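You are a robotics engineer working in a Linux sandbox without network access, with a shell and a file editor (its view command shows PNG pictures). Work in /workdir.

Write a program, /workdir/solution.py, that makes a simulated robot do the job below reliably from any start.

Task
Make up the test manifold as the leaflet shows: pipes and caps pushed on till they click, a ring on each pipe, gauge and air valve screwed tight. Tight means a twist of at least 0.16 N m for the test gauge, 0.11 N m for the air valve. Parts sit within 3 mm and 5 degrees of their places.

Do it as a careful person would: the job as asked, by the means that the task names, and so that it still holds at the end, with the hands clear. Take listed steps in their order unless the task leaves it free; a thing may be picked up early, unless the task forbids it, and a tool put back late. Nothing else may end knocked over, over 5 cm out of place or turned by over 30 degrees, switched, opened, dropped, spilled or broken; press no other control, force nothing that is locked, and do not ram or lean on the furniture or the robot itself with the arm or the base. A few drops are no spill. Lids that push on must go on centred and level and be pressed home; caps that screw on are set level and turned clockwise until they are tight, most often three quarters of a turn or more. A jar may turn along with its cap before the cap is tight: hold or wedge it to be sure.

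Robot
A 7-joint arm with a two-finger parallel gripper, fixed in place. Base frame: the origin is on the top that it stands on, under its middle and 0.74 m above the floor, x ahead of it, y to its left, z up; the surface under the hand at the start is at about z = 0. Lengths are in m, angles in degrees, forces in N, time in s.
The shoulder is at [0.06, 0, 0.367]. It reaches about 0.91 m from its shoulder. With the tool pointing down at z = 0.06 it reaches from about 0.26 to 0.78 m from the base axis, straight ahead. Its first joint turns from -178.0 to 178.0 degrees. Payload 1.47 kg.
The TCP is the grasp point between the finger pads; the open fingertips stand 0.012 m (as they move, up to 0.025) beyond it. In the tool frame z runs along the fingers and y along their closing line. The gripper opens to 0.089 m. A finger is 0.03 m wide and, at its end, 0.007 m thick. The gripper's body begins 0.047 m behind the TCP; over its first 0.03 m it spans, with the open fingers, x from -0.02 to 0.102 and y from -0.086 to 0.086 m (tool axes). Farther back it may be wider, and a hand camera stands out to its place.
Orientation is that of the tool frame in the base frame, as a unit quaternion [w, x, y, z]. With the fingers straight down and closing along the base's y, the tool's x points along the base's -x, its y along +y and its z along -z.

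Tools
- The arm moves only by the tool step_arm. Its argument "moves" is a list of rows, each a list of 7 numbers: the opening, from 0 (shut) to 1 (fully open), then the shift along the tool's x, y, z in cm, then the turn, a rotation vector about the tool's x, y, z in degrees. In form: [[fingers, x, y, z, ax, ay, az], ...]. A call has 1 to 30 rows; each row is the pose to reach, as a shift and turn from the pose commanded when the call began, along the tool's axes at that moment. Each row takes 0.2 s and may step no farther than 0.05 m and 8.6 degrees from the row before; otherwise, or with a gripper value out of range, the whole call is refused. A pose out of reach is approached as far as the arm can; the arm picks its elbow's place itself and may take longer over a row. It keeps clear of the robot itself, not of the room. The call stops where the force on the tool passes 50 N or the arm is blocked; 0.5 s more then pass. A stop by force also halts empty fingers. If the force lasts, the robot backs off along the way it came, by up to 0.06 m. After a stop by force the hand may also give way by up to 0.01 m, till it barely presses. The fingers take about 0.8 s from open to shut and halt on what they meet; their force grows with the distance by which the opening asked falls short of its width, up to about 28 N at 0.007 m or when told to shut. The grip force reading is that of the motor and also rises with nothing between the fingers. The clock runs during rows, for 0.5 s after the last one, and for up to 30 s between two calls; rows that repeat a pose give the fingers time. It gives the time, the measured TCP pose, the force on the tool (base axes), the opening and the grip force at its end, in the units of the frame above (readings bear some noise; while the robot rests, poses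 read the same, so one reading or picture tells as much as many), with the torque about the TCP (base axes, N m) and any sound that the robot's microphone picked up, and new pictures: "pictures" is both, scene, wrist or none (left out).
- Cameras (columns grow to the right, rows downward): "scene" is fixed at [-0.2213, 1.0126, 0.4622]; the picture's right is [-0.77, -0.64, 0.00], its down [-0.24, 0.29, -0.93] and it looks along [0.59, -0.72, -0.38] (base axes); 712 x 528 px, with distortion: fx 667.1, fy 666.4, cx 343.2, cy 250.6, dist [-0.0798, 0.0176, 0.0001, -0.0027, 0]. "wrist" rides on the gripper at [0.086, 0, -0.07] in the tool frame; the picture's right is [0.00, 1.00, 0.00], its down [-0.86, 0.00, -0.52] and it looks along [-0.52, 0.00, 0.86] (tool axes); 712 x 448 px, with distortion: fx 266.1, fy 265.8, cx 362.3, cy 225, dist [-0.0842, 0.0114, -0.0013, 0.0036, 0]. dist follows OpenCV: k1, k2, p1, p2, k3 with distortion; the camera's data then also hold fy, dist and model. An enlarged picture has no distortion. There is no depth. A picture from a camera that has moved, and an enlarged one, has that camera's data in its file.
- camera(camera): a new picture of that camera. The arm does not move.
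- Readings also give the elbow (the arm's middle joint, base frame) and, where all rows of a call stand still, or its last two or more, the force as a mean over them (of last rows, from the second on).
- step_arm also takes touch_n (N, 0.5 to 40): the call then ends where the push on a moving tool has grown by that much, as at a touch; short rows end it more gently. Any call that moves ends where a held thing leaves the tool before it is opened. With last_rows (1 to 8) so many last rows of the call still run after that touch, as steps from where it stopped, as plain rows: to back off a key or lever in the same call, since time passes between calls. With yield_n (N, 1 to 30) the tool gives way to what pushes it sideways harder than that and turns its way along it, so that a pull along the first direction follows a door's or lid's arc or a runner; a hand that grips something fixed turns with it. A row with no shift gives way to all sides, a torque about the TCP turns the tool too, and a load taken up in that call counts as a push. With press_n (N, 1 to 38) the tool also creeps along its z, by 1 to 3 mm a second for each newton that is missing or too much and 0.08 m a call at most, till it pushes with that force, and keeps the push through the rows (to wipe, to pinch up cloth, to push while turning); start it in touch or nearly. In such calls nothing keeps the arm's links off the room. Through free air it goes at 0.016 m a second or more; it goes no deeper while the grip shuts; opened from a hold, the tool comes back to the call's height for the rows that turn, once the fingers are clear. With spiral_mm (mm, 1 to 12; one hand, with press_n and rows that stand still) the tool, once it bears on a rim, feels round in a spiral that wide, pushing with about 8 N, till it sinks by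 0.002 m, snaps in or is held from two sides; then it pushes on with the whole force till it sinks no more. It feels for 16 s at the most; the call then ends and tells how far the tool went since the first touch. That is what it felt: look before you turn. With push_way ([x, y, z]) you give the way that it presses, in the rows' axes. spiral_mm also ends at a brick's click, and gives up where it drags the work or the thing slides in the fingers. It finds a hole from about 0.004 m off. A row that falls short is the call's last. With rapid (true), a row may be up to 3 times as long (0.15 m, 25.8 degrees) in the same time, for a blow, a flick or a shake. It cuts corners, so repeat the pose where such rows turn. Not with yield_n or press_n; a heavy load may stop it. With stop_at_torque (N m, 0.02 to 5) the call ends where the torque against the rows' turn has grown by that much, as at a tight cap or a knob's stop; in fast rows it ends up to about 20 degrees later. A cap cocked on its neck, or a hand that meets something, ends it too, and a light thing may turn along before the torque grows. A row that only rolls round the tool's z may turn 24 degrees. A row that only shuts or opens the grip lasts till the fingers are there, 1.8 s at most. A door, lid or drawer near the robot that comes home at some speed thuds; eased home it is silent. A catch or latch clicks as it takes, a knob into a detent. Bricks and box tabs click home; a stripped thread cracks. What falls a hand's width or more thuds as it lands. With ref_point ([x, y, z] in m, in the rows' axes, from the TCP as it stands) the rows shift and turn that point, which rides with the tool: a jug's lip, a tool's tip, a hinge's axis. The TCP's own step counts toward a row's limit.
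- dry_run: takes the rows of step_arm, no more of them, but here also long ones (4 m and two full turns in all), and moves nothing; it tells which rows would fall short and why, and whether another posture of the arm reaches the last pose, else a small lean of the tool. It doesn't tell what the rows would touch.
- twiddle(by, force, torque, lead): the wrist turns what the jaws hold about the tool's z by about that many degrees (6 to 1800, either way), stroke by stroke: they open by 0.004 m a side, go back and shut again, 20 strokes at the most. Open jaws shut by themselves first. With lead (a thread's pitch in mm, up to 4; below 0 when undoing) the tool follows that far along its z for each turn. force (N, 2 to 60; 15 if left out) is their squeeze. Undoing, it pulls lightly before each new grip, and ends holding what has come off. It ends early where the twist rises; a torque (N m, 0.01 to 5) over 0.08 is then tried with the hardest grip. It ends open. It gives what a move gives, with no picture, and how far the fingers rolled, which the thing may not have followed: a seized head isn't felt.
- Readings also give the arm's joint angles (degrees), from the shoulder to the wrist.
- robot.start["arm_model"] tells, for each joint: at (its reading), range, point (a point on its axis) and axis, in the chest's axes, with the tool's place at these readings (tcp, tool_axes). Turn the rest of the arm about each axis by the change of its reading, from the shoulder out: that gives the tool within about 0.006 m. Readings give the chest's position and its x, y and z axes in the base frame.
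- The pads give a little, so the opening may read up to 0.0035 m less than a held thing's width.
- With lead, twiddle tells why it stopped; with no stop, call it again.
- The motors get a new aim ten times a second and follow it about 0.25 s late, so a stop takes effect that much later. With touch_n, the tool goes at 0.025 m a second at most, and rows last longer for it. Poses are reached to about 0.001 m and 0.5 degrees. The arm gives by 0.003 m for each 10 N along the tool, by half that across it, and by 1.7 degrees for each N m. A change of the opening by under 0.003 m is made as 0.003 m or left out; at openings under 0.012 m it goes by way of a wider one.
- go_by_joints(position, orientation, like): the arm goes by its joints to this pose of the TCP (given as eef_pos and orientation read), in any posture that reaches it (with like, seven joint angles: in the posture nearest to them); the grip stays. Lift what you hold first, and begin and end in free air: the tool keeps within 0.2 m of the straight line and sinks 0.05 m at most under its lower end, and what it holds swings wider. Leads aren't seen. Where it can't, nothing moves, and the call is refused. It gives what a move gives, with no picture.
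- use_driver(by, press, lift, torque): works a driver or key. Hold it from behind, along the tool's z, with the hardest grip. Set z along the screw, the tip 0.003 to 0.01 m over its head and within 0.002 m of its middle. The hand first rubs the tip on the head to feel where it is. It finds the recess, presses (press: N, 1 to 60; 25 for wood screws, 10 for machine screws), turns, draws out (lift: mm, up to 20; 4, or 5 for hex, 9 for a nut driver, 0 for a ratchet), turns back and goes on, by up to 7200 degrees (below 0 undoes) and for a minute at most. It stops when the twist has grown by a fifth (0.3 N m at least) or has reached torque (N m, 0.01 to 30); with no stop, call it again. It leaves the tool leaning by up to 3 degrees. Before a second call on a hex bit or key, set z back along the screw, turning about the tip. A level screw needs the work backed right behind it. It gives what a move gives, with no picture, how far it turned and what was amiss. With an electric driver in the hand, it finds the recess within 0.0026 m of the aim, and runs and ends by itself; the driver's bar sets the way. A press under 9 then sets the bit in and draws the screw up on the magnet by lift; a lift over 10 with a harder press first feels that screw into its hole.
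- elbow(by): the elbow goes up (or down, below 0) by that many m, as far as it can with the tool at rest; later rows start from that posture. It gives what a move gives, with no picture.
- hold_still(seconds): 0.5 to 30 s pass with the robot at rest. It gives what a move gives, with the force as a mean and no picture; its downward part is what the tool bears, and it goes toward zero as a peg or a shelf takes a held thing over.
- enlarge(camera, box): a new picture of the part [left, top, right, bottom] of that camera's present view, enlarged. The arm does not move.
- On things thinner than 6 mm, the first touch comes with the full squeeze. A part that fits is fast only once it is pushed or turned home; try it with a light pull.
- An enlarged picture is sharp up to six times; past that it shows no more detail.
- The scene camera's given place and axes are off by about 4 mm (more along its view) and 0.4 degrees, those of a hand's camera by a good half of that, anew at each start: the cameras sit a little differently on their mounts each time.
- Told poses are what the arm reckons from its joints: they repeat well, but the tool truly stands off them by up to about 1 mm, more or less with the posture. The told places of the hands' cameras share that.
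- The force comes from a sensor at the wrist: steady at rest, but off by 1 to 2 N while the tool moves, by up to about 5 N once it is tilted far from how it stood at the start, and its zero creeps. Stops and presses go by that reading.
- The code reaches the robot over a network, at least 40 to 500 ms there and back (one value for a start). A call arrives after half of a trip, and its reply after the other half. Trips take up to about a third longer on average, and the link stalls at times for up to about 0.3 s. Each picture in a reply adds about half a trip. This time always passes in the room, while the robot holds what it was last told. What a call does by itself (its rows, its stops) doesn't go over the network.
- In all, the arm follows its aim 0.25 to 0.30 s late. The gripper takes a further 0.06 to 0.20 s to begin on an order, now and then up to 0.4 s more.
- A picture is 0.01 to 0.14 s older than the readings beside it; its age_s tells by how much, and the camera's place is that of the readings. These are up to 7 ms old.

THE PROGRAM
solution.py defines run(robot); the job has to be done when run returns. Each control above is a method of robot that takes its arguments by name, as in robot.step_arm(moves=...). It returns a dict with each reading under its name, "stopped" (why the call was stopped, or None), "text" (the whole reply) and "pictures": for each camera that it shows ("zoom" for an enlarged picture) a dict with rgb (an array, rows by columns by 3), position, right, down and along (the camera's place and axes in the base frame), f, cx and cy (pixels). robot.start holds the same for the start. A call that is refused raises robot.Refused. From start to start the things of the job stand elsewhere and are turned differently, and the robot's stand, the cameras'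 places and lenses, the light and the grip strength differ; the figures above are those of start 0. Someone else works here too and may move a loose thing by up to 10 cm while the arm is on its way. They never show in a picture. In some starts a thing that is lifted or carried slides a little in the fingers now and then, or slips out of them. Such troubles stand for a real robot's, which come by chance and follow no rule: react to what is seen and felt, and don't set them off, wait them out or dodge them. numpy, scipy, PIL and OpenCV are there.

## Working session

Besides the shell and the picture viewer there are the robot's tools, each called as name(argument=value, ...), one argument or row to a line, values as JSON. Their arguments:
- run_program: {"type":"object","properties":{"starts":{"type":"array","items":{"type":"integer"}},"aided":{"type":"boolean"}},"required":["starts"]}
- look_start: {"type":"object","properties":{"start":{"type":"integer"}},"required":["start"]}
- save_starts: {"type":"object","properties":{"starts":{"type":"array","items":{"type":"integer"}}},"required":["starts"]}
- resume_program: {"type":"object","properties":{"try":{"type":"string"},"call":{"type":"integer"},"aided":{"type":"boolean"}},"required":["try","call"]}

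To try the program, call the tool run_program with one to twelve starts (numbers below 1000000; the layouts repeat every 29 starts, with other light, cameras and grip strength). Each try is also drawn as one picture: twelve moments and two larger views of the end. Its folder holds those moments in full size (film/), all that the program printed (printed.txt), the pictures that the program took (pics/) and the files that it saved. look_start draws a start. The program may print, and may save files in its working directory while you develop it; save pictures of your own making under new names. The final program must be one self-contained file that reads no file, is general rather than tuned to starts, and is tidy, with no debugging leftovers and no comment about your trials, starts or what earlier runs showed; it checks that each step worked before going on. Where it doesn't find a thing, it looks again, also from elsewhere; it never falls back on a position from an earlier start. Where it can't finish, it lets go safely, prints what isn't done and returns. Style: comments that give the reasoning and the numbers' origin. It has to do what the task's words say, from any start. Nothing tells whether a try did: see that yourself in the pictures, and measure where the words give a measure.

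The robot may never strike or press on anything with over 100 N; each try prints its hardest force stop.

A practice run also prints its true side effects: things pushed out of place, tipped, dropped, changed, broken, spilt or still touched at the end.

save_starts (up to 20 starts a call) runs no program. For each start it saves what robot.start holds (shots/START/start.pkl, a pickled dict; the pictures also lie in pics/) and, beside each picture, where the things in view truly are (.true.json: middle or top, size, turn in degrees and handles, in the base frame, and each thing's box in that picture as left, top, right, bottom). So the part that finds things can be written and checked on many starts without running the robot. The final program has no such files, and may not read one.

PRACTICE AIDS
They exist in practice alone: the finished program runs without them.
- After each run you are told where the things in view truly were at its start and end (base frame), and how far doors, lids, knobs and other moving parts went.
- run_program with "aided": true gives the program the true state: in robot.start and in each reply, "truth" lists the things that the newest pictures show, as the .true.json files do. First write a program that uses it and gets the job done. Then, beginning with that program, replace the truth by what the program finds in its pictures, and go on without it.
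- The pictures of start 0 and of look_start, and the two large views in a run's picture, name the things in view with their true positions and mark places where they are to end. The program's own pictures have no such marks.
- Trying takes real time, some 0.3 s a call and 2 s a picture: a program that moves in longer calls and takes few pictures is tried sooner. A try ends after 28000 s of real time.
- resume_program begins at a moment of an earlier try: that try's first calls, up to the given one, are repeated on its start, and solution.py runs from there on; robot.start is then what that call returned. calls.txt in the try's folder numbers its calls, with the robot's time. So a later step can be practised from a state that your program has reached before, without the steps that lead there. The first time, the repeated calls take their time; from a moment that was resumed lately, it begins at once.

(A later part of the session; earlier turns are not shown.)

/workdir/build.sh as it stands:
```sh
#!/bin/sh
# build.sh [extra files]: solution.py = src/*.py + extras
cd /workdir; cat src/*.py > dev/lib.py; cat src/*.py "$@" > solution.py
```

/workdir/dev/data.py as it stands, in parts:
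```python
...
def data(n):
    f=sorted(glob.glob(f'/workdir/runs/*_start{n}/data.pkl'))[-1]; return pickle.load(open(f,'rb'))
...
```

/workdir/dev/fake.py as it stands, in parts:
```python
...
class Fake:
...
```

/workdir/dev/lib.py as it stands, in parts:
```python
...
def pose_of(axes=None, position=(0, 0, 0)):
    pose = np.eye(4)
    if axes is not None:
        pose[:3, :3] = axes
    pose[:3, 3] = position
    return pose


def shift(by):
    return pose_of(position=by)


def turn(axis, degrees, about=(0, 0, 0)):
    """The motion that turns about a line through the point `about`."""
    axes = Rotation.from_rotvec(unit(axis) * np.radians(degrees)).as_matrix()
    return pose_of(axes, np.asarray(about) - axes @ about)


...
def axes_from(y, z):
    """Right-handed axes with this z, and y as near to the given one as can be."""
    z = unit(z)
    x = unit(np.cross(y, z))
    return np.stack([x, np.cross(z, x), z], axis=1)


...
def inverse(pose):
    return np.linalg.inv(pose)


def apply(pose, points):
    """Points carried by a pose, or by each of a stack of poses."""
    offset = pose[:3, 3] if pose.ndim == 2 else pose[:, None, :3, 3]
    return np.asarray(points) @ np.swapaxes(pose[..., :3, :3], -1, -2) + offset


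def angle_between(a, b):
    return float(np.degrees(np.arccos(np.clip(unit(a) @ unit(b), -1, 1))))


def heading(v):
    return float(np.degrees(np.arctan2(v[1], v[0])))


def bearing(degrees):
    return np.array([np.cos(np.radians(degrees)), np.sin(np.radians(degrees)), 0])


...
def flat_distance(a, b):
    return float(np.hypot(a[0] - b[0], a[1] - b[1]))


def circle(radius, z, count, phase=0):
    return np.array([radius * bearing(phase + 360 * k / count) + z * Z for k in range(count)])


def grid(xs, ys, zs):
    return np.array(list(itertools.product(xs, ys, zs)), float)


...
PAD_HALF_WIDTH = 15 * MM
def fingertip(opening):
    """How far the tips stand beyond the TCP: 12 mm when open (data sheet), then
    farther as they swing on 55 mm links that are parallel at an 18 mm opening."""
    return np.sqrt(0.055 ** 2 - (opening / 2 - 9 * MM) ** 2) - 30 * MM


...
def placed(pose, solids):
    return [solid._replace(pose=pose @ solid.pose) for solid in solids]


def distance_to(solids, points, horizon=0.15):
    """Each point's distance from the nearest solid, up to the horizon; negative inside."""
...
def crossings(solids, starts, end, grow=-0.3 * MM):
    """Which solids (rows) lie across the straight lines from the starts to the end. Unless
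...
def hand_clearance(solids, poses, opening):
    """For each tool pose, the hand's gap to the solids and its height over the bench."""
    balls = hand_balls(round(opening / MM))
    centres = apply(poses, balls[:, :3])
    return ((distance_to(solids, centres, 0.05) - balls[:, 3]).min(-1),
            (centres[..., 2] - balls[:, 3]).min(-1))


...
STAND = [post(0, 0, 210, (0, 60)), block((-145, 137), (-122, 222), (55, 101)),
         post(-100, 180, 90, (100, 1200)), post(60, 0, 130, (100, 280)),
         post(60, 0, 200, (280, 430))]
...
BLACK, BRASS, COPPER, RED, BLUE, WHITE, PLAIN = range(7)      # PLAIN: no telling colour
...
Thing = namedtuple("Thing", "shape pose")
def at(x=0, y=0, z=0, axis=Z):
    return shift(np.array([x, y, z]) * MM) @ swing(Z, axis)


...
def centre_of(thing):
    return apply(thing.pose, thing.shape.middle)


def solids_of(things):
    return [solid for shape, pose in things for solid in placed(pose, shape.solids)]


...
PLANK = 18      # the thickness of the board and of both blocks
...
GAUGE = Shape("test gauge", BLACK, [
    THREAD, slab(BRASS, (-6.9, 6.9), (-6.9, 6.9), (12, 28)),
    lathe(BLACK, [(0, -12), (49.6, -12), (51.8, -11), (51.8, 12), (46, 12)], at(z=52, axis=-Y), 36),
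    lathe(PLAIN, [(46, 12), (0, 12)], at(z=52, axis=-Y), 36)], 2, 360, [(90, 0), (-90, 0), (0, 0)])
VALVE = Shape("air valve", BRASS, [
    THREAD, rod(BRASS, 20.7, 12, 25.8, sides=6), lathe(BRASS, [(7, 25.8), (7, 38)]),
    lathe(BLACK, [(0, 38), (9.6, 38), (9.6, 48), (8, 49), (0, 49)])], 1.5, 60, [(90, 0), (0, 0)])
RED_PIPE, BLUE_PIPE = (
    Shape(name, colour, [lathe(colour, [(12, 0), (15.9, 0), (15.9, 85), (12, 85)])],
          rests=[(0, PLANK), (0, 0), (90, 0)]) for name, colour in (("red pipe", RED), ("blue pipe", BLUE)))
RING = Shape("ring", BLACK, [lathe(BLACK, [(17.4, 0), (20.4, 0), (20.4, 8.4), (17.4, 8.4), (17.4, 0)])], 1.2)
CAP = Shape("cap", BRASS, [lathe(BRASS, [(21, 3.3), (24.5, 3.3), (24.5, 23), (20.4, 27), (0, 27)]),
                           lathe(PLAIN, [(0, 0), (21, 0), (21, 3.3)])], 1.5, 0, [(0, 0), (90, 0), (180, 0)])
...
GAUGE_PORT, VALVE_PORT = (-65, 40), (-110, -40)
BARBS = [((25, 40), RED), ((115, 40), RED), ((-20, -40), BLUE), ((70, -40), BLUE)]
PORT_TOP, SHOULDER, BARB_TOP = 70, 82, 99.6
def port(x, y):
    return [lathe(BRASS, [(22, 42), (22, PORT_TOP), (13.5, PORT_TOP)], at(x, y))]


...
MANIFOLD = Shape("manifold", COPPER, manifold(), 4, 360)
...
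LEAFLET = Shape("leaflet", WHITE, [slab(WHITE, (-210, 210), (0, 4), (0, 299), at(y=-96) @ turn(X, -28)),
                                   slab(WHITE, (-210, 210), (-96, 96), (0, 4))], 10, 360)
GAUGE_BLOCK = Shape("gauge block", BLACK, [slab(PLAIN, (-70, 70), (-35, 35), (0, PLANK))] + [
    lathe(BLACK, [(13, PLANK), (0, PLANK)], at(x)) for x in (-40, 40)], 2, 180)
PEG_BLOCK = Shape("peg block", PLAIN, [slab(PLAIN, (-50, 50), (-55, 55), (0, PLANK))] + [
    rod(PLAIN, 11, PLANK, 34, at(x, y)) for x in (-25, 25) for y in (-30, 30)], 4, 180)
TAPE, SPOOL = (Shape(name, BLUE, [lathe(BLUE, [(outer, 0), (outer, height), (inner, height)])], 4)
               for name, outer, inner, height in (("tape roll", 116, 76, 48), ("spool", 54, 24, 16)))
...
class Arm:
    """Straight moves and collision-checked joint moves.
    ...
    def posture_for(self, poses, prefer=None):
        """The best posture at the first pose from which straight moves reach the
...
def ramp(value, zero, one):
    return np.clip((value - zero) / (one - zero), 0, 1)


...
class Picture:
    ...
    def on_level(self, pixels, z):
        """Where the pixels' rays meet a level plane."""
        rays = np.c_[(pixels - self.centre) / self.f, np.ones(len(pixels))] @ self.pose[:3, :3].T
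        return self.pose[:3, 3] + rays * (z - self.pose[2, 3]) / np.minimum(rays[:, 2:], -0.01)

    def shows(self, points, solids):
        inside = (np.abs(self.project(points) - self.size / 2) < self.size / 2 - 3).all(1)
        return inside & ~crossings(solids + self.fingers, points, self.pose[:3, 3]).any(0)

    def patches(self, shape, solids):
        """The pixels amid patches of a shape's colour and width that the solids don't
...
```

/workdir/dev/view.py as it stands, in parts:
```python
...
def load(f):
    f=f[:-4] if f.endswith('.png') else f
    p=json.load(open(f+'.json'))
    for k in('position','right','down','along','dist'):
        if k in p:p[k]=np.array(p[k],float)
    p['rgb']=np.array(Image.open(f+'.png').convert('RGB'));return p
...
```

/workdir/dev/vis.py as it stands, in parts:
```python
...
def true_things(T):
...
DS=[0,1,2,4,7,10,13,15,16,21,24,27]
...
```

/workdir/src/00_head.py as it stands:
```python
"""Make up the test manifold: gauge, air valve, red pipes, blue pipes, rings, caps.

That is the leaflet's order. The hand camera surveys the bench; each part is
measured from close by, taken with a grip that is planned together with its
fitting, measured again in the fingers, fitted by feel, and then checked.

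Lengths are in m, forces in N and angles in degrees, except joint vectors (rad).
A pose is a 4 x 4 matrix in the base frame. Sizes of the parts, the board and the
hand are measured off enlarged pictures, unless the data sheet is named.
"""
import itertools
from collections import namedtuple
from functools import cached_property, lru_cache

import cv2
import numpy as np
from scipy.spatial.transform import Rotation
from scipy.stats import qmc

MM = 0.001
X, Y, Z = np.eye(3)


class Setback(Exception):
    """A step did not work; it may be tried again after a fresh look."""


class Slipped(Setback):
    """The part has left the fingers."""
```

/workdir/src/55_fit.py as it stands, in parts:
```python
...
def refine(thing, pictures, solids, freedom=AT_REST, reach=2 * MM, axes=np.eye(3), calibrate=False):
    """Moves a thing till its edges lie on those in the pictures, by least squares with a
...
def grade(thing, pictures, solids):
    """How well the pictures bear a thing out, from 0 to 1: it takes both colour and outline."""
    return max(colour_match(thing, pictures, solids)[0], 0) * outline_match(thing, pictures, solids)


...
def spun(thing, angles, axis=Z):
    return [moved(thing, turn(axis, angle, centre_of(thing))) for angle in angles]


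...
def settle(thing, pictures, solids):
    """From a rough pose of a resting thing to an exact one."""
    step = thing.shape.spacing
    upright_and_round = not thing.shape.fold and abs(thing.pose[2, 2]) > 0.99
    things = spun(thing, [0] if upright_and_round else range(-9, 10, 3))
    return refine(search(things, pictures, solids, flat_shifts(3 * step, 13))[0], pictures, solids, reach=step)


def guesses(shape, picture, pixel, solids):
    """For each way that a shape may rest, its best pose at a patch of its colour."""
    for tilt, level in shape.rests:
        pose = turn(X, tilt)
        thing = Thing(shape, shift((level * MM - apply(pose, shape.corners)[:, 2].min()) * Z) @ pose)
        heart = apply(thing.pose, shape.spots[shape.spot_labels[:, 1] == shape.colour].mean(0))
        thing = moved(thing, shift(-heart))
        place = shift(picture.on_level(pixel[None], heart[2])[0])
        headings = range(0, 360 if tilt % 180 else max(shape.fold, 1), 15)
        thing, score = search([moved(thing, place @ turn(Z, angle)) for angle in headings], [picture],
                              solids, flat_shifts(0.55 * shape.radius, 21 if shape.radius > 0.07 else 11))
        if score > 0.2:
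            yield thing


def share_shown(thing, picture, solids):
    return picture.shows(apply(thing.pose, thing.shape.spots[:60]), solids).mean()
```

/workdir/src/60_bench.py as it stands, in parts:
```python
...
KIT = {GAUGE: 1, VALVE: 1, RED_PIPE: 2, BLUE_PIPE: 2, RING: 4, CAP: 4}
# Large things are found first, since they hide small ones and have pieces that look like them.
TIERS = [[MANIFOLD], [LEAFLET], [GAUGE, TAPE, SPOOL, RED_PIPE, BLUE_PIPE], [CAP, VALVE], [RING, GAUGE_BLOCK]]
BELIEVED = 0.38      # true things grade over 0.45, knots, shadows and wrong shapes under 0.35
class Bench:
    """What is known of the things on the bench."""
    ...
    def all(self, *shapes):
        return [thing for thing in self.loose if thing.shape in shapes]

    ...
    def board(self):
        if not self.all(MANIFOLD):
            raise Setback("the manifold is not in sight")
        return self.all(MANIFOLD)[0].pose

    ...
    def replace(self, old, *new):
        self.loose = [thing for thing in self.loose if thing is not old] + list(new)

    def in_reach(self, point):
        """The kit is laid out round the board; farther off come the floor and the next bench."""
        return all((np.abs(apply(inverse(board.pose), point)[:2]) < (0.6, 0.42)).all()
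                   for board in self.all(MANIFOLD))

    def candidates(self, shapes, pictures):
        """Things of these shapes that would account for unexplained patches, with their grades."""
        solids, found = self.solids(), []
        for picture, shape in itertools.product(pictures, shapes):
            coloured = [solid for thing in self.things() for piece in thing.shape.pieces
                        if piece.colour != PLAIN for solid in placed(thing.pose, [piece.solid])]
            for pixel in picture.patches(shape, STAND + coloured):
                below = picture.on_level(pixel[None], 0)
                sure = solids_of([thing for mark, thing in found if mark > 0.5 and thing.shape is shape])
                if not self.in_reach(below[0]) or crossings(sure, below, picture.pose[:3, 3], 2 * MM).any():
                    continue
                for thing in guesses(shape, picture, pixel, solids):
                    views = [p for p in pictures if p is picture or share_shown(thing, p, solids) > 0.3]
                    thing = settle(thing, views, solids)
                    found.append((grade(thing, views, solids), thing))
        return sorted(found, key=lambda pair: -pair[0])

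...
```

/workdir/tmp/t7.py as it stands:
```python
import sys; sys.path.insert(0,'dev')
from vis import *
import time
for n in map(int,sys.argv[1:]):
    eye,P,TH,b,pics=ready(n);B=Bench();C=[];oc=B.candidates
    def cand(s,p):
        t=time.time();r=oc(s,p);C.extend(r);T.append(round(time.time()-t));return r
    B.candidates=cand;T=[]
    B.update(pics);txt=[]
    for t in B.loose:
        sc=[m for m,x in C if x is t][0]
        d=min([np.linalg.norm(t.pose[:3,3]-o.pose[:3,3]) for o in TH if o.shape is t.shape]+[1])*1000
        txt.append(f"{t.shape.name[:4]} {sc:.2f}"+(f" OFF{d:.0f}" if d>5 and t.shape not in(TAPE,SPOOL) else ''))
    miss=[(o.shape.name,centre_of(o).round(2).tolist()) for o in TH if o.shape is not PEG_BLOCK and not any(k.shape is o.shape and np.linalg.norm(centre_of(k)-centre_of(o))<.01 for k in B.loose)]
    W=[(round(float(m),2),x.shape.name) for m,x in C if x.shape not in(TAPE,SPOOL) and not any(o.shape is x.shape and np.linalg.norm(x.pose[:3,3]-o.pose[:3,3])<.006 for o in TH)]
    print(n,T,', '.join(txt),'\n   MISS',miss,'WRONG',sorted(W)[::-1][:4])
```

```bash
cd /workdir
python3 - <<'EOF'
s=open('src/55_fit.py').read()
s=s.replace("if score > 0.2:","if score > 0.3:")
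s=s.replace('''def share_shown''','''def block_guesses(picture, pixel, pixels):
    """The gauge block is of the bench's wood, so it is told by two holes 80 mm apart."""
    hole = picture.on_level(pixel[None], PLANK * MM)[0] * (1, 1, 0)
    for other in picture.on_level(pixels, PLANK * MM) * (1, 1, 0):
        if abs(flat_distance(hole, other) - 80 * MM) < 6 * MM:
            yield Thing(GAUGE_BLOCK, shift((hole + other) / 2) @ turn(Z, heading(other - hole)))


def share_shown''')
open('src/55_fit.py','w').write(s)
s=open('src/60_bench.py').read()
a=s.index('    def candidates');
s=s[:a]+'''    def unexplained(self, shape, picture):
        """Patches of a shape's colour that belong to no known thing."""
        coloured = [solid for thing in self.things() for piece in thing.shape.pieces
                    if piece.colour != PLAIN for solid in placed(thing.pose, [piece.solid])]
        pixels = picture.patches(shape, STAND + coloured)
        return pixels[[self.in_reach(point) for point in picture.on_level(pixels, 0)]]

    def candidates(self, shape, pictures):
        """Things of this shape that would account for such patches, with their grades."""
        solids, found, sure = self.solids(), [], []
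        for picture in pictures:
            pixels = self.unexplained(shape, picture)
            for pixel, below in zip(pixels, picture.on_level(pixels, 0)):
                if crossings(solids_of(sure), below[None], picture.pose[:3, 3], 2 * MM).any():
                    continue
                for thing in (block_guesses(picture, pixel, pixels) if shape is GAUGE_BLOCK
                              else guesses(shape, picture, pixel, solids)):
                    views = views_of(thing, pictures, solids)
                    if views:
                        thing = settle(thing, views, solids)
                        found.append((grade(thing, views, solids), thing))
                sure = [thing for mark, thing in found if mark > 0.55]
                if sure and shape not in KIT:
                    return found
        return found

    def admit(self, candidates):
        """Takes in the believable candidates, the best first, where there is room for them."""
        for mark, thing in sorted(candidates, key=lambda pair: -pair[0]):
            overlap = distance_to(self.solids(), apply(thing.pose, thing.shape.spots[:200])) < -MM / 2
            twin = any(np.linalg.norm(centre_of(other) - centre_of(thing)) < 12 * MM
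                       or thing.shape not in KIT for other in self.all(thing.shape))
            if mark > BELIEVED and overlap.mean() < 0.1 and not twin:
                self.loose.append(thing)

    def lacks(self, shape):
        return sum(thing.shape is shape for thing in self.things()) < KIT.get(shape, 1)

    def update(self, pictures, tiers=TIERS):
        """Corrects or forgets the things that the pictures should show, and adds missing ones."""
        for shapes in tiers:
            for thing in self.all(*shapes):
                solids = self.solids(thing)
                views = views_of(thing, pictures, solids)
                if views:
                    better = refine(thing, views, solids)
                    self.replace(thing, *[better] * int(grade(better, views, solids) > BELIEVED))
            self.admit([pair for shape in shapes if self.lacks(shape)
                        for pair in self.candidates(shape, pictures)])
        self.place_peg_block()

    def place_peg_block(self):
        """The peg block is of the bench's wood too; it lies under the pipes, which stand on
        the corners of a 50 x 60 mm rectangle."""
        feet = [pipe.pose[:3, 3] * (1, 1, 0) for pipe in self.all(RED_PIPE, BLUE_PIPE)]
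        for a, b, c in itertools.permutations(feet, 3):
            if np.allclose([flat_distance(*pair) / MM for pair in ((a, b), (b, c), (a, c))], (50, 60, 78), atol=4):
                self.loose = [thing for thing in self.loose if thing.shape is not PEG_BLOCK]
                self.loose.append(Thing(PEG_BLOCK, shift((a + c) / 2) @ turn(Z, heading(b - a))))


'''
s=s.replace("[CAP, VALVE], [RING, GAUGE_BLOCK]]","[CAP, VALVE], [RING],\n         [GAUGE_BLOCK]]")
open('src/60_bench.py','w').write(s)
s=open('src/55_fit.py').read()
s=s[:s.index('def share_shown')]+'''def views_of(thing, pictures, solids):
    """The pictures that show a third of a thing, provided that one shows most of it."""
    spots = apply(thing.pose, thing.shape.spots[:60])
    shares = [picture.shows(spots, solids).mean() for picture in pictures]
    return [picture for picture, share in zip(pictures, shares) if share > 0.33 and max(shares) > 0.66]


'''
open('src/55_fit.py','w').write(s)
EOF
cat > src/70_plan.py <<'EOF'
# ---------------------------------------------------------------- choosing grips

# One step of the leaflet. Heights are those of the part's foot in mm: where it meets its
# counterpart, where the fingers leave it, and where it ends.
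Step = namedtuple("Step", "shape place mouth release home")

# A thread catches 8 mm inside its port. The pipe keeps the hand from taking a ring lower than 102.
STEPS = ([Step(GAUGE, GAUGE_PORT, PORT_TOP, 62, 58), Step(VALVE, VALVE_PORT, PORT_TOP, 62, 58)]
         + [Step(RED_PIPE if colour == RED else BLUE_PIPE, place, BARB_TOP, SHOULDER, SHOULDER)
            for place, colour in BARBS]
         + [Step(RING, place, SHOULDER + 85, 102, SHOULDER) for place, _ in BARBS]
         + [Step(CAP, place, SHOULDER + 85, 145, 145) for place, _ in BARBS])

# The gauge is tight 7 degrees short of three whole turns, and its dial is to face the front.
GAUGE_START = -7
STAND_OFF = 25 * MM       # the gap at which a held part and its place are measured

# In the part's frame: the closing line, the width (mm), and points for the pads to cover.
Hold = namedtuple("Hold", "across width zone")
# The tool's pose in the part's frame, and the part's width between the pads.
Grip = namedtuple("Grip", "tool width")


def stretch(a, b):
    return np.linspace(a, b, 7) * MM


def round_holds(width, low, high):
    return [Hold(bearing(angle), width, stretch(low * Z, high * Z)) for angle in range(0, 180, 15)]


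HOLDS = {
    GAUGE: [Hold(Y, 24, apply(at(z=56, axis=Y), circle(10 * MM, 0, 8)))]
    + [Hold(turn(Y, angle)[:3, 0], 52, stretch((0, -10, 52), (0, 10, 52))) for angle in range(-45, 46, 15)],
    VALVE: [Hold(bearing(angle), 18 if angle % 60 else 20.7, stretch(14 * Z, 25 * Z))
            for angle in range(0, 180, 30)] + [Hold(Z, 49, circle(3 * MM, 24.5 * MM, 8))],
    RED_PIPE: round_holds(16, 55, 83), BLUE_PIPE: round_holds(16, 55, 83),
    RING: round_holds(20.4, 0, 8.4), CAP: round_holds(24.5, 8, 23)}


def opening_for(width):
    """6 mm a side is three times what the hand may be off."""
    return width + 12 * MM


def grips(thing):
    """The ways to take a thing, with their costs. Each covers as much of a hold as it can
    with the tips 2 mm above what the thing rests on, and leaves a thread bare."""
    shape, pose = thing
    floor = apply(pose, shape.corners)[:, 2].min() + 2 * MM
    offsets = grid(range(-14, 15), [0], range(0, 25)) * MM
    thread = circle(5 * MM, 11 * MM, 8)
    for hold, side, pitch in itertools.product(HOLDS[shape], (1, -1), range(-60, 61, 15)):
        across, width = pose[:3, :3] @ hold.across * side, hold.width * MM
        if abs(across[2]) > 0.55:
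            continue
        axes = axes_from(across, across * across[2] - Z) @ turn(Y, pitch)[:3, :3]
        tips = apply(pose, hold.zone.mean(0)) + offsets @ axes.T

        def depth(points):
            x, _, z = np.moveaxis((apply(pose, points) - tips[:, None]) @ axes, 2, 0)
            return np.minimum(PAD_HALF_WIDTH - np.abs(x), -z)

        cover = ramp(depth(hold.zone), 0, 5 * MM).mean(1) - 2 * np.linalg.norm(offsets, axis=1)
        cover[tips[:, 2] - np.abs(axes[2, :2]) @ (PAD_HALF_WIDTH, opening_for(width) / 2 + 7 * MM) < floor] = 0
        if shape in (GAUGE, VALVE):
            cover[depth(thread).max(1) > 0] *= abs(hold.across[2])
        best = cover.argmax()
        tool = inverse(pose) @ pose_of(axes, tips[best] - axes[:, 2] * fingertip(width))
        if cover[best] > 0.25:
            yield 2 * (1 - cover[best]) + (pitch / 55) ** 2 + 3 * abs(across[2]), Grip(tool, width)


def lifted(pose, height):
    return shift(height * Z) @ pose


def rise_of(thing):
    """A lift that takes the fingertips well over a thing's top."""
    return 0.11 if thing.shape in (RED_PIPE, BLUE_PIPE) else 0.07


class Planner:
    """Finds poses that the hand can come straight down on."""

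    def __init__(self, arm, bench):
        self.arm, self.bench = arm, bench

    def workable(self, options, solids, rise):
        """Of the (cost, tool pose, grip, ...) options, those with room for the hand and a
        posture for the arm, roughly the cheapest first, with what that adds to the cost."""
        costs = np.array([option[0] for option in options], float)
        poses = np.array([option[1] for option in options])
        widths = np.array([option[2].width for option in options])
        gaps = np.full(len(options), np.inf)
        for width, height in itertools.product(set(widths), (0, rise / 4, rise / 2, rise)):
            for opening in (opening_for(width), width)[:1 if height else 2]:
                some = np.flatnonzero((widths == width) & (gaps > MM))
                if len(some):
                    gap, over = hand_clearance(solids, lifted(poses[some], height), opening)
                    gaps[some] = np.minimum(gaps[some], np.where(over > MM, gap, 0))
        costs += 2 * ramp(gaps, 12 * MM, MM) ** 2
        queue = [(costs[index], index, False) for index in np.flatnonzero(gaps > MM)]
        heapq.heapify(queue)
        while queue:
            cost, index, solved = heapq.heappop(queue)
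            if solved:
                yield (cost, *options[index][1:])
                continue
            found = self.arm.posture_for([lifted(poses[index], rise), lifted(poses[index], -5 * MM)])
            if found:       # an easy posture costs under 1
                heapq.heappush(queue, (cost + max(0, found[1] - 1), index, True))

    def pickups(self, part):
        """(cost, tool pose, grip, the part's pose) for each way to pick a part up."""
        things = [part]
        if part.shape in (RED_PIPE, BLUE_PIPE, RING):       # alike at both ends
            things += spun(part, [180], part.pose[:3, 1])
            things = [thing for thing in things if thing.pose[2, 2] > -0.5]
        options = [(cost, thing.pose @ grip.tool, grip, thing.pose)
                   for thing in things for cost, grip in grips(thing)]
        return self.workable(options, self.bench.solids(part), rise_of(part))

    def fitting(self, step, grip, any_way=False):
        """(cost, tool pose, grip) for the best way to fit a part so held; None if there is none."""
        lean = angle_between(grip.tool[:3, 2], -Z)
        if lean > 77:
            return None
        seat = self.bench.board @ at(*step.place, step.release)
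        yaws = [GAUGE_START] if step.shape is GAUGE and not any_way else range(0, 360, 15)
        # The fingers close round a ring's or cap's own pipe, so that one is no obstacle.
        solids = [solid for solid in self.bench.solids()
                  if flat_distance(solid.pose[:3, 3], seat[:3, 3]) > 5 * MM or solid.pose[2, 3] < BARB_TOP * MM]
        options = [((lean / 55) ** 2 + 3 * abs(grip.tool[2, 1]), seat @ turn(Z, yaw) @ grip.tool, grip)
                   for yaw in yaws]
        return next(self.workable(options, solids, (step.mouth - step.release) * MM + STAND_OFF), None)

    def direct(self, part, step, any_way=False):
        """The best pickup that also lets the part be fitted; None if there is none."""
        best, least = None, np.inf
        for pickup in self.pickups(part):
            if best and pickup[0] > least - 0.2:
                break
            fitting = self.fitting(step, pickup[2], any_way)
            if fitting and pickup[0] + fitting[0] < least:
                best, least = pickup, pickup[0] + fitting[0]
        return best

    def lay_downs(self, shape, grip, but=None):
        """(cost, tool pose, grip, the part's pose) for ways to lay a part so held on free bench."""
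        solids = self.bench.solids(but)
        spots = apply(self.bench.board, grid(np.arange(-0.4, 0.41, 0.02), np.arange(-0.22, 0.15, 0.02), [0]))
        room = distance_to(solids, spots + np.array([[10], [70]])[..., None] * MM * Z, 0.09).min(0)
        # The hand can lean every way at about 0.45 m from the arm's column.
        costs = 20 * (0.09 - room) + 4 * np.abs(np.linalg.norm((spots - self.arm.kin.shoulder)[:, :2], axis=1) - 0.45)
        options = []
        for _ in range(3):
            best = costs.argmin()
            for (tilt, _), roll, yaw in itertools.product(shape.rests, range(0, 360, shape.fold or 15), range(0, 360, 30)):
                pose = turn(Z, yaw) @ turn(X, tilt) @ turn(Z, roll) @ shift(-shape.middle)
                height = -apply(pose, shape.corners)[:, 2].min()
                pose = shift(spots[best] + height * Z) @ pose
                tool = pose @ grip.tool
                if height < 15 * MM and abs(tool[2, 1]) < 0.13 and tool[2, 2] < -0.45 and room[best] > shape.radius:
                    options.append((costs[best], tool, grip, pose))
            costs[np.linalg.norm(spots - spots[best], axis=1) < 0.12] = np.inf
        return self.workable(options, solids, 0.07)

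    def plan(self, part, step):
        """A pickup and, where no grip serves for the fitting too, a way to lay the part down
        so that one does. A gauge that faces another way is the last resort."""
        pickup = self.direct(part, step)
        if pickup:
            return pickup, None
        for pickup in itertools.islice(self.pickups(part), 60):
            for lay_down in itertools.islice(self.lay_downs(part.shape, pickup[2], part), 24):
                self.bench.replace(part, laid := Thing(part.shape, lay_down[3]))
                serves = self.direct(laid, step)
                self.bench.replace(laid, part)
                if serves:
                    return pickup, lay_down
        return self.direct(part, step, any_way=True), None


EOF
sed -i 's/^import itertools/import heapq\nimport itertools/' src/00_head.py; ./build.sh
cat > dev/layouts.py <<'EOF'
from vis import *
import json,re
def layout(n):
    T=[]
    for f in glob.glob(f'/workdir/shots/{n}/pics/*.true.json'): T+=json.load(open(f))['things']
    if n in DS: T+=data(n)[1]
    TH=true_things([t for t in T if 'centre' in t])
    for t in T:
        for k,sh in(('blue tape roll',TAPE),('thread tape spool',SPOOL)):
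            if t['name']==k and not any(o.shape is sh for o in TH): TH.append(Thing(sh,shift(np.array(t['centre'])*[1,1,0])))
    return TH
EOF
cat > tmp/t9.py <<'EOF'
import sys; sys.path.insert(0,'dev')
from layouts import *
import time
for n in map(int,sys.argv[1:]):
    B=Bench();B.loose=layout(n);B.place_peg_block()
    if not B.all(MANIFOLD): print(n,'no board');continue
    if not B.all(LEAFLET): B.loose.append(Thing(LEAFLET,B.board@at(0,283)))
    arm=Arm(Fake(n),B.solids);pl=Planner(arm,B);txt=[];t00=time.time()
    for st in STEPS:
        ps=B.all(st.shape)
        if ps:
            part=ps[0];t0=time.time()
            pk=pl.direct(part,st);tag=''
            if not pk:
                any_=next(pl.pickups(part),None)
                txt.append(f"[{st.shape.name} NODIRECT {'' if any_ else 'NOPICK'} r={flat_distance(centre_of(part),arm.kin.shoulder):.2f} {time.time()-t0:.0f}s]")
            else:
                f=pl.fitting(st,pk[2]);p=np.degrees(np.arcsin(-pk[1][2,0]));q=np.degrees(np.arcsin(-f[1][2,0]))
                if abs(p)>1 or abs(q)>1 or pk[0]+f[0]>1.8: txt.append(f"{st.shape.name[:4]} {p:.0f}/{q:.0f} c{pk[0]:.1f}+{f[0]:.1f}"+(' skew' if abs(f[1][2,1])>.05 or abs(pk[1][2,1])>.05 else ''))
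            B.replace(part)
        B.fitted.append(Thing(st.shape,at(*st.place,st.home)))
    print(n,f'{time.time()-t00:.0f}s',', '.join(txt),flush=True)
EOF
export OMP_NUM_THREADS=1 OPENBLAS_NUM_THREADS=1; (timeout 550 python3 tmp/t9.py $(seq 0 14) > tmp/a.txt 2>&1 & timeout 550 python3 tmp/t9.py $(seq 15 28) > tmp/b.txt 2>&1; wait; cat tmp/a.txt tmp/b.txt)
```

```text
0 25s test -45/43 c1.3+1.5 skew, [air valve NODIRECT NOPICK r=0.12 0s], red  -15/-15 c0.2+0.1, ring 15/15 c1.4+0.5, ring -30/-30 c1.7+0.8, cap -15/-15 c0.5+0.1
1 20s [test gauge NODIRECT  r=0.56 1s], [air valve NODIRECT  r=0.22 1s], ring -0/-0 c1.7+0.5, ring 30/30 c1.7+0.8, cap 15/15 c0.1+0.1
2 37s test -45/45 c1.4+0.7, air  -60/30 c2.3+1.5, cap 30/30 c1.0+0.3
3 28s test -45/30 c2.7+3.8 skew, [air valve NODIRECT  r=0.39 0s], cap -15/-15 c0.3+0.1, cap 15/15 c0.1+0.1, cap 15/15 c0.3+0.1
4 21s test -45/38 c1.4+2.4 skew, air  -45/45 c2.0+2.0, ring -0/-0 c1.7+0.5, ring 15/15 c1.4+0.5, cap 30/30 c0.4+0.3, cap -15/-15 c0.6+0.1
5 27s test -45/45 c1.2+0.7, air  45/-45 c1.9+2.0, cap -15/-15 c0.4+0.1, cap -15/-15 c0.2+0.1, cap -30/-30 c1.9+0.3
6 27s test -45/45 c1.2+0.7, [air valve NODIRECT  r=0.51 0s], cap -15/-15 c0.4+0.1
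7 23s air  -45/45 c2.5+2.0, ring -15/-15 c1.4+0.5, cap 30/30 c0.7+0.3
8 17s test -45/45 c1.2+0.7, air  -45/45 c1.9+2.0, ring -15/-15 c1.4+0.5, ring -0/-0 c1.4+0.5, cap -15/-15 c0.2+0.1, cap -30/-30 c0.4+0.3
9 no board
10 25s test -45/38 c1.2+2.4 skew, air  45/-45 c3.0+2.0, cap 30/30 c0.7+0.3
11 29s test -45/45 c1.2+0.7, air  -45/45 c3.0+2.0, cap 30/30 c0.4+0.3
12 23s test 45/-43 c1.2+1.8 skew, air  45/-45 c1.9+2.0, ring 15/15 c1.4+0.5, cap -30/-30 c0.4+0.3
13 30s test 45/-45 c1.2+0.7, [air valve NODIRECT  r=0.45 0s], ring 30/30 c1.7+0.8, cap -15/-15 c0.2+0.1, cap -15/-15 c0.1+0.1, cap -15/-15 c0.2+0.1
14 28s test -45/38 c2.4+2.4 skew, air  -45/45 c1.9+2.0, cap 30/30 c1.1+0.3
15 36s test 45/-45 c1.2+0.7, air  -60/30 c2.3+1.5, cap -15/-15 c0.1+0.1
16 23s air  -45/45 c1.9+2.0, cap 15/15 c0.1+0.1
17 24s test -45/45 c1.2+0.7, [air valve NODIRECT  r=0.68 0s], ring -0/-0 c1.3+0.5
18 30s test -45/45 c1.2+0.7, [air valve NODIRECT NOPICK r=0.35 0s], ring 15/15 c1.8+0.5
19 28s [test gauge NODIRECT  r=0.62 2s], [air valve NODIRECT  r=0.75 1s]
20 27s test -45/45 c1.2+0.7, air  -45/45 c2.0+2.0, ring 15/15 c1.4+0.5
21 22s test 45/-38 c2.8+2.4 skew, air  -60/30 c2.3+1.5, red  -15/-15 c0.2+0.1, blue -15/-15 c0.2+0.1, ring -0/-0 c2.6+0.5, cap 15/15 c0.2+0.1, cap 30/30 c1.7+0.3
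22 25s test -45/45 c1.2+0.7, [air valve NODIRECT  r=0.21 0s], cap -15/-15 c0.4+0.1
23 21s [test gauge NODIRECT  r=0.49 1s], air  -60/30 c2.3+1.5, ring 15/15 c2.5+0.5, cap 15/15 c0.1+0.1
24 28s test -45/43 c1.2+1.5 skew, [air valve NODIRECT  r=0.58 0s], ring -15/-15 c1.4+0.5, ring 15/15 c1.6+0.5, ring -15/-15 c1.9+0.5, ring -15/-15 c1.4+0.5, cap -30/-30 c0.4+0.3
25 25s test -45/45 c1.6+0.7, air  45/-45 c1.9+2.0, ring -0/-0 c1.3+0.5, cap 15/15 c0.1+0.1, cap 30/30 c0.5+0.3, cap 15/15 c0.1+0.1
26 24s test -45/43 c1.2+1.5 skew, [air valve NODIRECT  r=0.70 1s], cap -45/-45 c0.8+0.7
27 27s test -45/43 c1.6+1.5 skew, air  -45/45 c2.2+2.0, cap 15/15 c0.1+0.1, cap -15/-15 c0.5+0.1, cap 30/30 c0.4+0.3, [cap NODIRECT NOPICK r=0.09 0s]
28 22s test -45/45 c1.2+0.7, air  45/-45 c1.9+2.0, ring 15/15 c1.4+0.5, ring -0/-0 c1.7+0.5, cap 45/45 c1.6+0.7
```

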